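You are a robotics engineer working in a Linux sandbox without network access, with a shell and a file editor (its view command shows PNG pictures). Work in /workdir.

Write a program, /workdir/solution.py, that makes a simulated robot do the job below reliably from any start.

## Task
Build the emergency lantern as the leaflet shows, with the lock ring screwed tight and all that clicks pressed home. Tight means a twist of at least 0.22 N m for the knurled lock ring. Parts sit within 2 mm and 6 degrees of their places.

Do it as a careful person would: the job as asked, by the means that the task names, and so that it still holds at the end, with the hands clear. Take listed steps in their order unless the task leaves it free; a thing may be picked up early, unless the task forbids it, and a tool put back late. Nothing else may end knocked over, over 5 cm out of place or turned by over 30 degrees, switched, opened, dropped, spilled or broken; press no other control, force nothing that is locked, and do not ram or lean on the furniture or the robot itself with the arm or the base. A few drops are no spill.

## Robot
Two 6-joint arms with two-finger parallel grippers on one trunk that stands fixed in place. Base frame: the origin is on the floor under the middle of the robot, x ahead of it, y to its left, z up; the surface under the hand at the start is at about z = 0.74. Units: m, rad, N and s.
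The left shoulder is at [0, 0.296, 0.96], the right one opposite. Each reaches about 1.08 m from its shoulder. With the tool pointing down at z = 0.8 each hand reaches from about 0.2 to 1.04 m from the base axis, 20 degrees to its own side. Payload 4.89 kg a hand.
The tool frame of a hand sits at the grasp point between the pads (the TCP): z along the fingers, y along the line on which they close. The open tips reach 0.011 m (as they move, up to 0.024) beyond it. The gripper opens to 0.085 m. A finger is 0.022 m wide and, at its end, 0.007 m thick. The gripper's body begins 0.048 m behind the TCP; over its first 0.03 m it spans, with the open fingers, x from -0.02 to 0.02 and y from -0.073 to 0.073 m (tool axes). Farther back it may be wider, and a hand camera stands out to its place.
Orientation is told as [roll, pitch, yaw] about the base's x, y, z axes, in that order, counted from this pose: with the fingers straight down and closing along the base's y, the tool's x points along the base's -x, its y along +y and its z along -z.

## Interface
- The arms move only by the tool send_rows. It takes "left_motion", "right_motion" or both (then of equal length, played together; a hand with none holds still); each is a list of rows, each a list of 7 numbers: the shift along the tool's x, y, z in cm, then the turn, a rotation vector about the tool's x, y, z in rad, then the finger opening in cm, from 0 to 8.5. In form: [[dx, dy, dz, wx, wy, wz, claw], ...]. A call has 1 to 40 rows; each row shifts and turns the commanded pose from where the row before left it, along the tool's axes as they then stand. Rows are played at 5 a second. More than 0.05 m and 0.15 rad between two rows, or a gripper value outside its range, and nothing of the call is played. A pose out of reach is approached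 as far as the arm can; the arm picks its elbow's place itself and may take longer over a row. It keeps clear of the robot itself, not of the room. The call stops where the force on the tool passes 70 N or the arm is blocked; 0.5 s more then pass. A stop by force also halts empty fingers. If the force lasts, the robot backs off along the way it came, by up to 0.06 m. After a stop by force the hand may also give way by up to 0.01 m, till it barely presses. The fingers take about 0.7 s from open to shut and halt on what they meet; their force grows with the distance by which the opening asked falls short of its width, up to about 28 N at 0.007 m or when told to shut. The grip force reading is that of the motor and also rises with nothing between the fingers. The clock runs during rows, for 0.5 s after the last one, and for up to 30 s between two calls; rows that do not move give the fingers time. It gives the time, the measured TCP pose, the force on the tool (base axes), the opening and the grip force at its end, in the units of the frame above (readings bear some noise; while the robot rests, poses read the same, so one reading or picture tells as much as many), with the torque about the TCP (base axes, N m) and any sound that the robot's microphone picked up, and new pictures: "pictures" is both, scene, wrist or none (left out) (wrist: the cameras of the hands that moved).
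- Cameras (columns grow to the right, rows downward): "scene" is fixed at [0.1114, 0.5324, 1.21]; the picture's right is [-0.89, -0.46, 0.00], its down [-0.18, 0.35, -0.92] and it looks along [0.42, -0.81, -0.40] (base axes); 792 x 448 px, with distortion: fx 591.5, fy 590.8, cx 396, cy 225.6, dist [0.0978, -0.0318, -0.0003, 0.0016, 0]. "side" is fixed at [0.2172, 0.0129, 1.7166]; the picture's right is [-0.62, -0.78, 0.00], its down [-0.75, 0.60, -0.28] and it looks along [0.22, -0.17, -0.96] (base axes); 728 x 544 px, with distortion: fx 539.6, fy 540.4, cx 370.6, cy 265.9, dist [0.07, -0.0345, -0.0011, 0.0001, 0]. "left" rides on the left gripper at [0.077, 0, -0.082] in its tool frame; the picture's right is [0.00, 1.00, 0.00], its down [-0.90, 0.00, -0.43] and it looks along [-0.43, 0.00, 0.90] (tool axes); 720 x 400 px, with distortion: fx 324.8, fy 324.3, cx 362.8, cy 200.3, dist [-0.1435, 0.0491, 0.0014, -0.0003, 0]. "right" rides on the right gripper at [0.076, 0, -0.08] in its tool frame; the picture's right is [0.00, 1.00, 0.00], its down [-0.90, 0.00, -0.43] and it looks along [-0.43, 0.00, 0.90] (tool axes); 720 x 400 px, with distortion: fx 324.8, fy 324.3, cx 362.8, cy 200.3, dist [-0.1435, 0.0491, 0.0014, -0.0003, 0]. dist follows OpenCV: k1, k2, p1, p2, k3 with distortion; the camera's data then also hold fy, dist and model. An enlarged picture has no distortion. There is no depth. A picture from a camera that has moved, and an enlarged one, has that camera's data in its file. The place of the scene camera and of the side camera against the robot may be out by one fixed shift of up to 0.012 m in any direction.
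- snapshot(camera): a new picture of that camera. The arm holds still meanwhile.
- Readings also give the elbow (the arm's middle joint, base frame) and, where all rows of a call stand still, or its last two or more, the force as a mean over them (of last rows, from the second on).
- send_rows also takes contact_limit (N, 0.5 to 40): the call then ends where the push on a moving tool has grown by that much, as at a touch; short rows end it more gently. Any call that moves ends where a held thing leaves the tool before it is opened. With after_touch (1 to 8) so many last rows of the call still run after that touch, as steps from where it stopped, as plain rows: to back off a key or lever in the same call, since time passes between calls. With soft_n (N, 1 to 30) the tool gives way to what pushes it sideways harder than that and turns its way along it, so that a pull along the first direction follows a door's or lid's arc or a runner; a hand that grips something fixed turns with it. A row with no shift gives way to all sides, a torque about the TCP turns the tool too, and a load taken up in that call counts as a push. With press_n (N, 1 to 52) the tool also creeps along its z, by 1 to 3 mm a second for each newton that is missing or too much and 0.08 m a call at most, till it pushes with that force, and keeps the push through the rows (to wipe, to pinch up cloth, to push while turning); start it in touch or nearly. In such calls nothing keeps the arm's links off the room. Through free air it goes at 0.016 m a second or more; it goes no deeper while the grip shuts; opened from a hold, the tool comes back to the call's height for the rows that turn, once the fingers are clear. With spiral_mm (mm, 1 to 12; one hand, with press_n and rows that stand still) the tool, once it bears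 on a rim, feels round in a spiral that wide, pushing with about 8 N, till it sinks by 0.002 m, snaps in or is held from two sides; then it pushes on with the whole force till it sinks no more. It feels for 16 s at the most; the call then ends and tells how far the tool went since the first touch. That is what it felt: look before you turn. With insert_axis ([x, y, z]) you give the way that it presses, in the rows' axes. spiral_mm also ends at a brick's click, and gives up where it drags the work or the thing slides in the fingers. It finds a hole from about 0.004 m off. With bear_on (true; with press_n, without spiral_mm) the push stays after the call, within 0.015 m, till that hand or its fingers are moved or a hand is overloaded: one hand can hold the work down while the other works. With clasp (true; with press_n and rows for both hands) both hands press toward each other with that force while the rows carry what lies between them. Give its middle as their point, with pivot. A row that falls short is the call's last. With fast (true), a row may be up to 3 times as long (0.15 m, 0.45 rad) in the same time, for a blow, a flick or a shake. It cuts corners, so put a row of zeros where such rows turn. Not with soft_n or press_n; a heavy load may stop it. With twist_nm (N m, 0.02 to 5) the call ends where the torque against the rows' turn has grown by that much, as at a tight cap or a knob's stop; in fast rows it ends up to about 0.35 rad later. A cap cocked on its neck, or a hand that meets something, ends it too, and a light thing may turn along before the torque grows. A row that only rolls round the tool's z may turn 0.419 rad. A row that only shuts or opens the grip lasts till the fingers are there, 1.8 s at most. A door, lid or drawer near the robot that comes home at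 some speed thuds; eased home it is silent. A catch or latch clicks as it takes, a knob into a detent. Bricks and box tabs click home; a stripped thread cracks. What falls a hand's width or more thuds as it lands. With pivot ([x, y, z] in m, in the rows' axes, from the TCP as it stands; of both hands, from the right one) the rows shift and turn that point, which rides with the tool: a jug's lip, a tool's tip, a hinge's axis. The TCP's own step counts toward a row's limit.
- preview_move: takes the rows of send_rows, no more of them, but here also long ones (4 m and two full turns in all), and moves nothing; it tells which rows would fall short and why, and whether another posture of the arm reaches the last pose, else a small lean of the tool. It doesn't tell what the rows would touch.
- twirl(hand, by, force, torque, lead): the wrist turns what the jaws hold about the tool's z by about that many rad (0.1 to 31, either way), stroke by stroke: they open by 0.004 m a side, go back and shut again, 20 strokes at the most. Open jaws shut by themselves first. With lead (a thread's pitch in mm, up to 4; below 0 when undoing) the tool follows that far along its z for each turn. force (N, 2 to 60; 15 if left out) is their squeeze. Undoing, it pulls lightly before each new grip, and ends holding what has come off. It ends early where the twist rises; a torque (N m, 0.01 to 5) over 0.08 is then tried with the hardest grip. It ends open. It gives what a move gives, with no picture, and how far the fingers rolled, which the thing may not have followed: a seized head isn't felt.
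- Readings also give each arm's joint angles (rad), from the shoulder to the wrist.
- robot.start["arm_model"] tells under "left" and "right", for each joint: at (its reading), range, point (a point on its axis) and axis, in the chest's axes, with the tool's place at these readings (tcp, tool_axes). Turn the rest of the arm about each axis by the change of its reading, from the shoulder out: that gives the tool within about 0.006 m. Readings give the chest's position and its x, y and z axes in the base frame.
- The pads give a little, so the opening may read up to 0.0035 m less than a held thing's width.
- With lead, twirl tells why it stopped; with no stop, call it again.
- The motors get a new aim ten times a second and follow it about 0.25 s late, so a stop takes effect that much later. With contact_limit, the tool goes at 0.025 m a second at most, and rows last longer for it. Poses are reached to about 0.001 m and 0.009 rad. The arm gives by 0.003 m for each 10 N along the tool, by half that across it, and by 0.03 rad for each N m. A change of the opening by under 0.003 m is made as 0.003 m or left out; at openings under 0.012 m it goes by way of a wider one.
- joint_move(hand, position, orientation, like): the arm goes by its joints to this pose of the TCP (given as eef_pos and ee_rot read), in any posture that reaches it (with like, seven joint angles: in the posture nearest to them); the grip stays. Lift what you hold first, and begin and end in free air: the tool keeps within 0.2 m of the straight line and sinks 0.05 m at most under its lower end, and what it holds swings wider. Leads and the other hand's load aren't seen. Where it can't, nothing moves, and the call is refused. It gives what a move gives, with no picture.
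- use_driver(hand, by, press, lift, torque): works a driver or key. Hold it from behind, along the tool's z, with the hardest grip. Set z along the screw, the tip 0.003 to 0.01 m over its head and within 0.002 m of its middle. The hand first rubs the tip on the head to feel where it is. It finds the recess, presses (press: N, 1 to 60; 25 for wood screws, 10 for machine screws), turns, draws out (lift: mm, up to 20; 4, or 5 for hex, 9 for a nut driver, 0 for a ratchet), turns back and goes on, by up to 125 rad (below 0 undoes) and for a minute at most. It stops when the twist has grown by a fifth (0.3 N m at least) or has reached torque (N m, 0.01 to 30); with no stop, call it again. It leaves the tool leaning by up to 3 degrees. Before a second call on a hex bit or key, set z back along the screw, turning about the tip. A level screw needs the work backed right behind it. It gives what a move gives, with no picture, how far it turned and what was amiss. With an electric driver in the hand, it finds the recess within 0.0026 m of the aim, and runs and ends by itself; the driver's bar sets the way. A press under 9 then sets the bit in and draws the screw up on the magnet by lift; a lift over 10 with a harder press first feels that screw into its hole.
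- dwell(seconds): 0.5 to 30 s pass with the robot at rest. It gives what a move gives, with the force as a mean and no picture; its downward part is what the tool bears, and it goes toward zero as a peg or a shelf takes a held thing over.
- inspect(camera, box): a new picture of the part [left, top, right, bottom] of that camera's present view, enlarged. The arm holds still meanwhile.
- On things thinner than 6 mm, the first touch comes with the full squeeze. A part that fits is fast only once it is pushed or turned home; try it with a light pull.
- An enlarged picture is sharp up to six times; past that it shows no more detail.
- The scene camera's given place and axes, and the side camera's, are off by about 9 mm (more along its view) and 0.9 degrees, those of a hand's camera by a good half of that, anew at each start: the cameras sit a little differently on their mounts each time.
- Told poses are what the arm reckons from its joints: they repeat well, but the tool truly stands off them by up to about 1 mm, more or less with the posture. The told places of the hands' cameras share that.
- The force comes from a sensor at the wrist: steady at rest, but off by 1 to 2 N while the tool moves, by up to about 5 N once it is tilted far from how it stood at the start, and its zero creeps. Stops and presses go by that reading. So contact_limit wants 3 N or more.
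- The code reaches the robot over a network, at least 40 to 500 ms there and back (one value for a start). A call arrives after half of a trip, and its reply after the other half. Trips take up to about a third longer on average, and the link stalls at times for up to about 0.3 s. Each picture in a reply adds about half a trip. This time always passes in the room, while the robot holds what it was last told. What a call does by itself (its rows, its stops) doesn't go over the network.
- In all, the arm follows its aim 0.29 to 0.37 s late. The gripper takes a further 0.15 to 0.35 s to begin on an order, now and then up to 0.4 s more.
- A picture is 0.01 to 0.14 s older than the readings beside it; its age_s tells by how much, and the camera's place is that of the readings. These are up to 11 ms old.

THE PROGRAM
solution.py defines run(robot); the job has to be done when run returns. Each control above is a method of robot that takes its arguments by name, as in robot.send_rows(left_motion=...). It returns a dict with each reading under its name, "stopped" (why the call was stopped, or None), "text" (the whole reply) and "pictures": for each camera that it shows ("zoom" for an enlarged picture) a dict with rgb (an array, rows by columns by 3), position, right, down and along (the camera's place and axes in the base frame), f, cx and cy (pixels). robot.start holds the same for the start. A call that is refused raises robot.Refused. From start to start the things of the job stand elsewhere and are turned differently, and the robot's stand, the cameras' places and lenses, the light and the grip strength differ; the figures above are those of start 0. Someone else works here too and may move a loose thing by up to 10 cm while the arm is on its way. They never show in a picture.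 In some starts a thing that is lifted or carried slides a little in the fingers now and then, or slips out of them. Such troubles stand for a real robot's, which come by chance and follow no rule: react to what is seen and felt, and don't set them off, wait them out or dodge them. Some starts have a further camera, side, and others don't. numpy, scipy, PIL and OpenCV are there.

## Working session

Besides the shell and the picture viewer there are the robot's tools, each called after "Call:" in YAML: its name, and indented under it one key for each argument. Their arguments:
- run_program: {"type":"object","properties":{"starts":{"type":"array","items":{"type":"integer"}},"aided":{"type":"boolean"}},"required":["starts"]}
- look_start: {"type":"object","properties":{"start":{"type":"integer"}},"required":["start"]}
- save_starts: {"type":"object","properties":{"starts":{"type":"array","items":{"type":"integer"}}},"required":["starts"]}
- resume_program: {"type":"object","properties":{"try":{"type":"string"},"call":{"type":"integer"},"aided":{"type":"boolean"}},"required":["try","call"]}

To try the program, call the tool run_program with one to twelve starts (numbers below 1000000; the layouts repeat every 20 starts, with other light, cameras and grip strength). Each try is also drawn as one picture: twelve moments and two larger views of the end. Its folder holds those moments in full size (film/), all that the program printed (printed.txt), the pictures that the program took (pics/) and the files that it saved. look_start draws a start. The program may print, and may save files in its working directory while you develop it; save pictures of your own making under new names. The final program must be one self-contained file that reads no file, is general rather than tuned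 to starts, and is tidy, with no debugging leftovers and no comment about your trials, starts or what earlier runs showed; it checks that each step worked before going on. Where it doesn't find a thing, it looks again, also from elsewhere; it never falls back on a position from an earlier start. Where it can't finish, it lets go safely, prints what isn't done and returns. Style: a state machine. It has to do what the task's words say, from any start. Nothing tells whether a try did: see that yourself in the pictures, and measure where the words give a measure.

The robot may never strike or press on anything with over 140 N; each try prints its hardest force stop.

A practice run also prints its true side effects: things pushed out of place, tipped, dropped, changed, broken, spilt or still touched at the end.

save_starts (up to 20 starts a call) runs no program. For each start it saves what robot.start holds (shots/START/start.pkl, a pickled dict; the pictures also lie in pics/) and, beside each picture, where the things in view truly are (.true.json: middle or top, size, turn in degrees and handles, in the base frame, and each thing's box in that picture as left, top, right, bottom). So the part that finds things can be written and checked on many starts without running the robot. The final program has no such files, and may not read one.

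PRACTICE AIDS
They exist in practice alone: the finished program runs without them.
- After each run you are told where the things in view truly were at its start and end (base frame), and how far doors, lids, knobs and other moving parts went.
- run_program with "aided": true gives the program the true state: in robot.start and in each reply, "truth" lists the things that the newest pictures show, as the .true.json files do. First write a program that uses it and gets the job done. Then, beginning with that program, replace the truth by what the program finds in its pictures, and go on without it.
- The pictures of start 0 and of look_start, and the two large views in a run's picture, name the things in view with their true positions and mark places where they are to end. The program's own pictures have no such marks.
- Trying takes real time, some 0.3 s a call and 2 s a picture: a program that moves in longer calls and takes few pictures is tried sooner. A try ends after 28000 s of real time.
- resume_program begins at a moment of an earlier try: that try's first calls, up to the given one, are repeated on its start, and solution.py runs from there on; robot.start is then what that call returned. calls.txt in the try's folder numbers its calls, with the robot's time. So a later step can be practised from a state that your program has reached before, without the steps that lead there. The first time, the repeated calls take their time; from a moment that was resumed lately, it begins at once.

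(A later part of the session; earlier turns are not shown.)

```bash
cd /workdir && wc -l src/*.py && cat src/a_geometry.py
```

```text
  209 src/a_geometry.py
  129 src/b_shapes.py
  152 src/b_table.py
  439 src/c_vision.py
  126 src/d_arm.py
  201 src/e_bench.py
 1256 total
"""Builds the emergency lantern of the leaflet.

The hand cameras are calibrated on the finger pads, the parts are found by fitting their
shapes to the pictures, and each part is taken with a grip that also suits its seat.
Lengths are metres, except in the shape and grip tables, which are millimetres.
"""
from collections import Counter
from dataclasses import dataclass
from functools import cached_property, lru_cache

import cv2
import numpy as np
from scipy.spatial import ConvexHull
from scipy.spatial.transform import Rotation

MM = 1e-3
UP = np.array([0., 0., 1.])
TOOL_DOWN = np.diag([-1., 1., -1.])
TABLE = 0.74
BOARD_TOP = TABLE + 6 * MM
WIDE_OPEN = 85 * MM


class Trouble(Exception):
    """A step did not work; the state machine decides how to go on."""


def first(entry):
    return entry[0]


# ---------------------------------------------------------------- poses

def turn(vector):
    return cv2.Rodrigues(np.asarray(vector, float))[0]


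def turn_vector(R):
    return Rotation.from_matrix(R).as_rotvec()


def pose(position=(0, 0, 0), R=np.eye(3)):
    T = np.eye(4)
    T[:3, :3], T[:3, 3] = R, position
    return T


def twist(T):
    return np.r_[T[:3, 3], turn_vector(T[:3, :3])]


def spin(angle):
    return pose(R=turn([0, 0, angle]))


def shifted(T, shift):
    T = T.copy()
    T[..., :3, 3] += shift
    return T


def raised(T, height):
    return shifted(T, height * UP)


def inverse(T):
    return pose(-T[:3, :3].T @ T[:3, 3], T[:3, :3].T)


def apply(T, points):
    return np.asarray(points) @ T[:3, :3].T + T[:3, 3]


def norm(v):
    return np.sqrt(np.einsum('...i,...i', v, v))


def unit(v):
    return v / np.maximum(norm(v), 1e-12)[..., None]


def swing(a, b):
    """The shortest turn that takes the unit vector a to b, as a rotation vector."""
    axis = np.cross(a, b)
    if norm(axis) < 1e-9:
        return np.zeros(3) if np.dot(a, b) > 0 else np.pi * unit(np.cross(a, np.roll(a, 1) + [0, 1e-3, 0]))
    return unit(axis) * np.arctan2(norm(axis), np.dot(a, b))


def lean_and_yaw(R):
    """Splits R into a lean of its z axis and a yaw: R = turn(lean) @ turn(yaw * UP)."""
    lean = swing(UP, R[:, 2])
    level = turn(-lean) @ R
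    return lean, np.arctan2(level[1, 0], level[0, 0])


def wrapped(angle):
    return (angle + np.pi) % (2 * np.pi) - np.pi


def apart(A, B):
    """The distance and the angle between two poses."""
    return norm(A[:3, 3] - B[:3, 3]), norm(turn_vector(A[:3, :3].T @ B[:3, :3]))


# ---------------------------------------------------------------- meshes

def rect(width, depth, radius=0, x=0, y=0):
    corners = []
    for k, (sx, sy) in enumerate(((1, 1), (-1, 1), (-1, -1), (1, -1))):
        for a in (np.linspace(0, np.pi / 2, 6) + k * np.pi / 2 if radius else [0]):
            corners.append((x + sx * (width / 2 - radius) + radius * np.cos(a),
                            y + sy * (depth / 2 - radius) + radius * np.sin(a)))
    return np.array(corners)


def circle(radius, x=0, y=0, n=32):
    a = np.arange(n) * 2 * np.pi / n
    return np.stack([x + radius * np.cos(a), y + radius * np.sin(a)], 1)


def loft(*levels, capped=True):
    """A solid through a list of (outline, height)."""
    rings = [np.column_stack([outline, np.broadcast_to(z, len(outline))]) for outline, z in levels]
    if capped:
        first, last = (np.broadcast_to(r.mean(0), r.shape) for r in (rings[0], rings[-1]))
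        rings = [first] + rings + [last]
    return np.array(rings)


def box(width, depth, bottom, top, x=0, y=0, radius=0):
    outline = rect(width, depth, radius, x, y)
    return loft((outline, bottom), (outline, top))


def lathe(*profile, x=0, y=0, n=32, capped=True):
    return loft(*[(circle(r, x, y, n), z) for r, z in profile], capped=capped)


def socket(outer, inner, bottom, top, floor, x=0, y=0, lead=1.2):
    wall, hole = rect(*outer, 0, x, y), rect(*inner, 0, x, y)
    mouth = rect(inner[0] + 2 * lead, inner[1] + 2 * lead, 0, x, y)
    return loft((wall, bottom), (wall, top), (mouth, top), (hole, top - lead), (hole, floor))


def facing(solid):
    """Lays a solid down so that its height points to the front (-y) and its y points up."""
    return np.stack([solid[..., 0], -solid[..., 2], solid[..., 1]], -1)


class Mesh:
    """Solids (in millimetres), each with the tone that it shows in a picture."""

    def __init__(self, solids):
        points, quads, edges, sides, owner = [], [], [], [], []
        for k, (solid, _) in enumerate(solids):
            levels, around, _ = solid.shape
            v = np.arange(levels * around).reshape(levels, around) + sum(map(len, points))
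            w = np.roll(v, -1, 1)
            f = np.arange((levels - 1) * around).reshape(-1, around) + len(owner)
            quads.append(np.stack([v[:-1], w[:-1], w[1:], v[1:]], -1).reshape(-1, 4))
            edges += [np.stack([v[:-1], w[:-1]], -1), np.stack([v[:-1], v[1:]], -1)]
            sides += [np.stack([f, np.roll(f, 1, 0)], -1), np.stack([np.roll(f, 1, 1), f], -1)]
            points.append(solid.reshape(-1, 3) * MM)
            owner += [k] * f.size
        self.tones = [tone for _, tone in solids]
        self.owner = np.array(owner)
        self.points, self.quads = np.vstack(points), np.vstack(quads)
        corners = self.points[self.quads]
        cross = np.cross(corners[:, 2] - corners[:, 0], corners[:, 3] - corners[:, 1])
        self.areas, self.normals, self.centres = norm(cross) / 2, unit(cross), corners.mean(1)
        edges, sides = (np.vstack([a.reshape(-1, 2) for a in group]) for group in (edges, sides))
        bend = (self.normals[sides[:, 0]] * self.normals[sides[:, 1]]).sum(1)
        real = (norm(self.points[edges[:, 0]] - self.points[edges[:, 1]]) > 2e-5) & (bend < 0.9999)
        self.edges, self.sides, self.sharp = edges[real], sides[real], bend[real] < 0.85
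        halves = np.vstack([self.quads[:, [0, 1, 2]], self.quads[:, [0, 2, 3]]])
        a, b, c = self.points[halves.T]
        real = norm(np.cross(b - a, c - a)) > 1e-8
        self.triangles, self.triangle_face = halves[real], np.tile(np.arange(len(self.quads)), 2)[real]
        self.middle = (self.points.min(0) + self.points.max(0)) / 2
        self.radius = norm(self.points - self.middle).max()

    def fronts(self, eye):
        return ((eye - self.centres) * self.normals).sum(1) > 0

    @lru_cache(None)
    def cloud(self, spacing=3 * MM):
        """Points all over the surface, edges and corners included."""
        found = []
        for a, b, c, d in self.points[self.quads]:
            s, t = (np.linspace(0, 1, int(np.ceil(max(norm(p), norm(q)) / spacing)) + 1)
                    for p, q in ((b - a, c - d), (d - a, c - b)))
            s, t = s[:, None, None], t[:, None]
            found.append(((a + (b - a) * s) * (1 - t) + (d + (c - d) * s) * t).reshape(-1, 3))
        found = np.vstack(found)
        return found[np.unique(np.round(found / spacing * 2.5), axis=0, return_index=True)[1]]

    @cached_property
    def spots(self):
        """Points inside the faces that have a known tone, and the face of each."""
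        weight = self.areas / np.sqrt(np.bincount(self.owner, self.areas))[self.owner]
        weight = np.cumsum(weight * np.array([tone is not None for tone in self.tones])[self.owner])
        k = np.arange(360 if weight[-1] else 0)
        face = np.searchsorted(weight, (k + 0.5) / 360 * weight[-1])
        s, t = (0.12 + 0.76 * (k[:, None] * step % 1) for step in (0.7549, 0.5698))
        a, b, c, d = self.points[self.quads[face].T]
        return (a + (b - a) * s) * (1 - t) + (d + (c - d) * s) * t, face
```

```bash
cd /workdir && cat src/b_shapes.py src/b_table.py
```

```text
# ---------------------------------------------------------------- shapes
# A part's frame is that of its seat: x along the lantern toward the relay, y to the back, z up.

def chassis_shape():
    step = rect(131.8, 51.6, 6.6)
    solids = [box(138, 58, 0, 7.5, radius=9.7),
              loft((step, 7.5), (step, 11.4), (rect(128.7, 48.5, 5.1), 13)),
              socket((57.4, 25.4), (53, 21), 13, 22.9, 13.1, -26.1, 11),
              socket((34.9, 30.8), (28.8, 24.8), 13, 29.9, 25, 36.1, 7)]
    solids += [box(6.5, 8.2, 13, 31, x, -8) for x in (-51.4, -0.8)]
    return [(solid, 'dark') for solid in solids]


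def battery_shape():
    return [(box(51.8, 19.7, 0, 35.8), 'blue'), (facing(box(41.6, 20, 9.85, 9.9, 0, 21)), 'label')]


def card_shape():
    solids = [(box(50, 1.6, 0, 42), 'red'), (facing(box(11.8, 9.8, 0.8, 3, -12, 30)), 'dark'),
              (facing(box(11.3, 10.8, 0.8, 5.3, 11.5, 28.5, 1.5)), 'dark')]
    return solids + [(facing(lathe((3.1, 0.8), (3.1, 5), x=x, y=16.7, n=12)), None) for x in (-7, 1)]


def blade(width, length, x, y):
    full = rect(0.8, width, 0, x, y)
    return loft((rect(0.8, width - 3, 0, x, y), -length), (full, 1.5 - length), (full, 0)), None


def relay_shape():
    return [(box(27.8, 23.7, 0, 26), 'dark')] + [blade(6.3, 12, x, y) for x in (-7.5, 7.5) for y in (-6, 6)]


def shell_shape():
    def wall(width, depth, radius):
        outline = rect(width, depth, radius)
        slots = [(x + dx, -depth / 2) for x in (-30.15, 30.15) for dx in (-14.5, -13.21, -13.2, 13.2, 13.21, 14.5)]
        return np.vstack([outline[:18], slots, outline[18:]])
    top = np.r_[[57.8] * 18, [57.8, 56.5, 27.7, 27.7, 56.5, 57.8] * 2, [57.8] * 6]
    outer, inner = wall(138.2, 58, 9.8), wall(132.4, 52.2, 6.9)
    return [(loft((inner, 0), (outer, 0), (outer, top), (inner, top), (inner, 0), capped=False), 'green')]


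def panel_shape(*rounds):
    solids = [(box(31, 1.85, 0, 32, 0, y), 'dark') for y in (-2.68, 2.68)] + [(box(25.2, 3.5, 2.2, 31.95), 'dark')]
    return solids + [(facing(lathe((r, a), (r, b), y=16, n=20)), tone) for r, a, b, tone in rounds]


def rocker_shape():
    return panel_shape((8, -8.95, -3.6, 'dark'), (10.4, 3.6, 5.3, 'dark'), (7.25, 5.3, 7.8, 'red'))


def jack_shape():
    return panel_shape((5.1, -8.8, -3.6, 'metal'), (7.7, 3.6, 5.6, 'metal'), (3.1, 5.6, 5.65, 'dark'))


def deck_shape():
    collar = lathe((25.2, 7.9), (25.2, 16.4), (24.5, 17), (23.9, 15), (18.8, 15), (17.5, 13.7), (17.5, 8))
    solids = [(box(138, 58, 0, 7.9, radius=9.5), 'green'), (collar, 'green'),
              (socket((13.8, 34.2), (9.5, 29.9), 7.9, 27.2, 22.2, -43.35), 'dark'),
              (lathe((3, 10.3), (3, 18.4), (2, 19.4), x=42.25, n=12), None),
              (lathe((5.2, 7.9), (5.2, 10.1), x=42.25, n=6), None)]
    return solids + [(socket((13.4, 17.6), (8.6, 12.6), 7.9, 17.9, 8.1, x), 'green') for x in (-61.4, 61.4)]


def diode_shape():
    return [(lathe((17.1, 0), (17.1, 18)), 'grey'), (lathe((9.1, 18), (9.1, 22.8), (7.9, 24), n=24), 'grey'),
            (lathe((5.5, 24), (5.2, 24.6), (3, 25.3), n=16), 'yellow')]


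def reflector_shape():
    return [(lathe((9.75, 0), (18.05, 0), (18.05, 18), (16.9, 18), (9.75, 7.4), (9.75, 0), capped=False), None)]


def dome_shape():
    a = np.linspace(0, np.pi / 2, 7)
    shoulder = zip(13 + 8.4 * np.cos(a), 46.4 + 7.5 * np.sin(a))
    return [(lathe((23.4, 0), (23.4, 2.5), (21.4, 2.5), *shoulder), 'white')]


def ring_shape():
    profile = (26.3, 0), (29, 0), (29, 12), (28, 13), (21.9, 13), (21.9, 11.5), (26.3, 11.5), (26.3, 0)
    return [(lathe(*profile, capped=False), 'dark')]


def fuse_shape():
    return [(box(8.6, 29.1, 0, 21.4), 'yellow')] + [blade(8.25, 12.9, 0, y) for y in (-8.15, 8.15)]


def knob_shape():
    return [(lathe((8.95, 0), (8.95, 14), (8, 15), n=24), 'orange')]


def handle_shape():
    solids = [box(7.6, 11.4, 0, 85.9, x) for x in (-61.4, 61.4)]
    solids += [facing(box(130.3, 10, -5.9, 5.9, 0, 90.7)), facing(box(69.5, 11.6, -6.7, 6.7, 0, 90.7))]
    return [(solid, 'dark') for solid in solids]


def tip_of(opening):
    """How far the finger tips stand out beyond the TCP."""
    return np.sqrt(0.0575 ** 2 - (opening / 2 - 0.0057) ** 2) - 0.0335


def pads_shape():
    """The finger pads of the wide open gripper, in the tool's frame."""
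    tip, length = tip_of(0.0851) / MM, 37.6
    outline = np.vstack([rect(22, 2 * length, 4.3, 0, tip - length)[:12], [(-11, tip - length), (11, tip - length)]]) - [0.55, 0.1]
    layers = (43.05, 44.55), (44.55, 49.7), (-44.55, -43.05), (-49.7, -44.55)
    return [(facing(loft((outline, a), (outline, b))), None) for a, b in layers]


@lru_cache(None)
def gripper_mesh(opening_mm):
    """The gripper as blocks in the tool's frame."""
    def link(a, b, half_width, half_thickness):
        along = unit(np.subtract(b, a))
        across = np.array([-along[1], along[0]]) * half_thickness
        a, b = a - 0.7 * half_thickness * along, b + 0.7 * half_thickness * along
        outline = np.array([a - across, b - across, b + across, a + across])
        return loft((outline, -half_width), (outline, half_width))[..., [2, 0, 1]]
    y, tip, share = opening_mm / 2, tip_of(opening_mm * MM) / MM, opening_mm / 85
    knuckle, heel, crank = (y + 8, tip - 42), (y + 27, tip - 49), (55 + 13 * share, -62 - 24 * share)
    finger = [box(22, 7.5, tip - 38, tip, 0, y + 3.75), box(22, 6, tip - 38, tip - 6, 0, y + 10.5),
              link(knuckle, heel, 14, 6.5), link((11, -77), knuckle, 19.5, 6), link(heel, crank, 13, 6.5)]
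    body = [loft((rect(40, 84), -102), (rect(40, 84), -78), (rect(40, 42), -48)),
            lathe((39, -150), (39, -101), n=12), box(60, 34, -128, -82, 68), box(26, 36, -121, -82, -44)]
    return Mesh([(solid, None) for solid in finger + [solid * [-1, -1, 1] for solid in finger] + body])


# ---------------------------------------------------------------- parts

SIDES = {'bottom': (0, 0, -1), 'top': (0, 0, 1), 'front': (0, -1, 0), 'back': (0, 1, 0), 'left': (-1, 0, 0), 'right': (1, 0, 0)}
FLANKS = 'front', 'back', 'left', 'right'
QUARTER_TURNS = Rotation.create_group('O').as_matrix().round()
ROUND = 0
X, Y = 0, 1


def lying(side, yaw):
    return turn(yaw * UP) @ turn(swing(np.array(SIDES[side], float), -UP))


@dataclass(eq=False)
class Part:
    name: str
    shape: list
    host: str = None  # the part that its seat is measured from
    seat: tuple = (0, 0, 0)
    entry: float = 0  # how far above its seat it can first touch the lantern
    zones: tuple = ()  # (axis, middle, size) of the blocks that the pads may close on
    ways: int = 1  # how many ways round it fits its seat
    rests: tuple = ('bottom',)  # the sides that it is likely to lie on
    stands: tuple = ('bottom',)  # the sides that it may be set down on
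    clicks: bool = True

    def __post_init__(self):
        self.mesh, self.tone = Mesh(self.shape), self.shape[0][1]
        self.seat, self.entry = pose(np.array(self.seat) * MM), self.entry * MM
        self.telling = 0 if self.tone in ('white', 'grey', None) else 0.6  # how far its tone tells it from the table
        body = Mesh([entry for entry in self.shape if entry[1]] or self.shape).points
        self.size = np.ptp(body, axis=0)
        self.middle = self.size[2] / 2 * UP
        hull = ConvexHull(body)
        self.hull, self.planes = body[hull.vertices] - self.middle, hull.equations
        count = self.ways or 24
        self.symmetries = np.array([spin(2 * np.pi * k / count) for k in range(count)])
        turns = []
        for R in QUARTER_TURNS:
            if abs(abs(R) @ self.size - self.size).max() < 4.5 * MM and not any(self.same_way(R, other) for other in turns):
                turns.append(R)
        self.lookalikes = [pose(self.middle, R) @ pose(-self.middle) for R in turns]

    def same_way(self, A, B, limit=0.2):
        """Whether two rotations leave the part the same way round."""
        x, _, z = (A[:3, :3] * B[:3, :3]).sum(0)
        return min(z, {ROUND: 1, 1: x, 2: abs(x)}[self.ways]) > np.cos(limit)

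    def alike(self, A, B):
        near = norm(apply(A, self.middle) - apply(B, self.middle)) < 3 * MM
        return near and any(self.same_way(A, B @ alike) for alike in self.lookalikes)

    def overlaps(self, T, things):
        """Whether one of the things reaches well into the part."""
        for mesh, other in things:
            cores = [mesh.middle] * (4 if mesh.radius < 0.045 else 0)
            points = apply(inverse(T) @ other, np.vstack([mesh.cloud(), *cores]))
            points = points[norm(points - self.middle) < self.mesh.radius]
            if ((points @ self.planes[:, :3].T + self.planes[:, 3]).max(1) < -3.5 * MM).sum() > 3:
                return True
        return False

    def height_lying(self, R):
        """How high its middle is over what it lies on."""
        return -((self.mesh.points - self.middle) @ R[2]).min()

    def placed(self, spot, R):
        return pose(spot + self.height_lying(R) * UP, R) @ pose(-self.middle)

    def rest_of(self, T):
        return max(SIDES, key=lambda side: -T[2, :3] @ SIDES[side])

    @lru_cache(None)
    def level_turns(self, rests):
        """Rotations that cover the ways in which the part may lie on these sides, save those that look alike."""
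        same = [T[:3, :3] for T in self.lookalikes if abs(T[:3, :3]) @ self.size @ self.size > 0.995 * self.size @ self.size]
        count = int(np.clip(self.mesh.radius / (1.5 * MM), 12, 36))
        turns = []
        for R in (lying(side, yaw) for side in rests for yaw in np.arange(2 * count) * np.pi / count):
            if not any(self.same_way(R @ alike, other, 0.02) for alike in same for other in turns):
                turns.append(R)
        return turns

    @cached_property
    def grips(self):
        """All ways to hold the part: the tool's poses in its frame, the widths held, and how poor each hold is."""
        found = []
        for axis, middle, size in self.zones:
            middle, size = np.array(middle) * MM, np.array(size) * MM
            width, face = size[axis], np.where(np.arange(3) == axis, 0, size)
            face = (np.mgrid[:16, :16].reshape(2, -1).T / 16 - 15 / 32) @ np.diag(face)[[1 - axis, 2]]
            for degrees in range(0, 360, 15):
                y = np.eye(3)[axis]
                z = turn(np.radians(degrees) * y) @ -UP
                R = np.column_stack([np.cross(y, z), y, z])
                (u, _, v), cloud = (face @ R).T, (self.mesh.cloud(1.5 * MM) - middle) @ R
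                beside = abs(cloud[:, 1]) - width / 2
                shares = [0] if self.ways == ROUND else [0, -0.5, 0.5] if degrees % 90 == 0 else np.linspace(-0.9, 0.9, 9)
                for aside in np.array(shares) * (u.max() + 4 * MM):
                    off = abs(cloud[:, 0] - aside)
                    lanes = ((off < 12 * MM) & (beside > 0.3 * MM) & (beside < 20 * MM), -0.8 * MM), \
                        ((off < 21 * MM) & (beside > 0.3 * MM), 36 * MM), (off < 45 * MM, 52 * MM)
                    deepest = min(v.max() + 3 * MM, *(cloud[lane, 2].min(initial=1) + room for lane, room in lanes))
                    for depth in np.arange(deepest, v.min() + 3 * MM, -max(1.3 * MM, np.ptp(v) / 16)):
                        touched = face[(abs(u - aside) < 10.5 * MM) & (v < depth - 0.3 * MM) & (v > depth - 36 * MM)]
                        if len(touched) / 256 * size.prod() / width > 20 * MM ** 2:
                            spread = np.sqrt(touched.var(0).sum())
                            lever = norm((middle + touched.mean(0) - self.middle)[:2])
                            cost = (3 * MM / spread) ** 2 + lever / 0.06 + abs(aside) / 0.05
                            G = pose(middle + R @ [aside, 0, depth - tip_of(width)], R)
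                            found += [(G @ spin(half), width, cost) for half in (0, np.pi)[:1 + (self.ways == 1)]]
        return [np.array(column) for column in zip(*found)]


def round_zone(radius, bottom, top):
    return (Y, (0, 0, (bottom + top) / 2), (6, 2 * radius, top - bottom)),


def block_zones(middle, size):
    return (X, middle, size), (Y, middle, size)


PANEL = dict(entry=30, zones=block_zones((0, 0, 16), (31, 7.2, 32)), rests=('bottom', 'front', 'back'))
BOARD = Part('board', [(box(270, 230, 0, 6), 'wood')], ways=2)
PARTS = {part.name: part for part in (
    Part('chassis', chassis_shape(), zones=((Y, (-26.1, 11, 18), (57.4, 25.4, 9.8)), *block_zones((36.1, 7, 21.5), (34.9, 30.8, 16.8)))),
    Part('battery', battery_shape(), 'chassis', (-26.1, 11, 13.1), 10, block_zones((0, 0, 17.9), (51.8, 19.7, 35.8)), stands=tuple(SIDES)),
    Part('card', card_shape(), 'chassis', (-26.1, -8, 13), 18, ((Y, (0, 0, 21), (50, 1.6, 42)),), stands=()),
    Part('relay', relay_shape(), 'chassis', (36.1, 7, 25), 17, block_zones((0, 0, 13), (27.8, 23.7, 26)), 2, FLANKS + ('bottom',), FLANKS),
    Part('shell', shell_shape(), 'chassis', (0, 0, 7.5), 48, ((Y, (0, 0, 28.9), (32, 58, 57.8)),), stands=('bottom', 'top', 'back')),
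    Part('rocker', rocker_shape(), 'shell', (-30.15, -27.55, 25.6), **PANEL),
    Part('jack', jack_shape(), 'shell', (30.15, -27.55, 25.6), **PANEL),
    Part('deck', deck_shape(), 'shell', (0, 0, 57.8), 5,
         ((Y, (0, 0, 4), (110, 58, 7.9)), *block_zones((-43.35, 0, 17.6), (13.8, 34.2, 19.2)))),
    Part('diode', diode_shape(), 'deck', (0, 0, 8), 9, round_zone(17.1, 0, 18), ROUND),
    Part('reflector', reflector_shape(), 'deck', (0, 0, 26), 8, round_zone(18.05, 0, 18), ROUND),
    Part('dome', dome_shape(), 'deck', (0, 0, 15), 30, round_zone(21.4, 2.5, 46), ROUND),
    Part('ring', ring_shape(), 'deck', (0, 0, 8.2), 61, round_zone(29, 0, 12), ROUND),
    Part('fuse', fuse_shape(), 'deck', (-43.35, 0, 22.2), 18, block_zones((0, 0, 10.7), (8.6, 29.1, 21.4)), 2,
         ('left', 'right', 'bottom'), ('left', 'right')),
    Part('knob', knob_shape(), 'deck', (42.25, 0, 10.5), 9, round_zone(8.95, 0, 14), ROUND),
    Part('handle', handle_shape(), 'deck', (0, 0, 8.1), 10, ((Y, (0, 0, 90.7), (69.5, 13.4, 11.6)),), 2, stands=('front',)),
)}
EASIEST_FIRST = 'deck shell handle chassis battery card dome ring knob fuse diode relay rocker jack reflector'.split()
LAMP_PARTS = 'deck handle dome ring knob fuse diode reflector'.split()

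# The grey stands on the right and on the left board.
STANDS = (Mesh([(solid, None) for solid in (box(35, 15.5, 6, 20, -108, -70), box(18, 14, 6, 16, 120, -61.4), box(18, 14, 6, 16, 120, 61.4))]),
          Mesh([(solid, None) for solid in (box(30, 33, 6, 19.5, -95, -72.5), box(9, 7, 6, 20, -13, -19.5), box(9, 7, 6, 20, -13, -70.5),
                                            *(socket((14.5, 39), (9.5, 34), 6, 10, 6, -95, y, 0.1) for y in (65, -5.5)))]))
```

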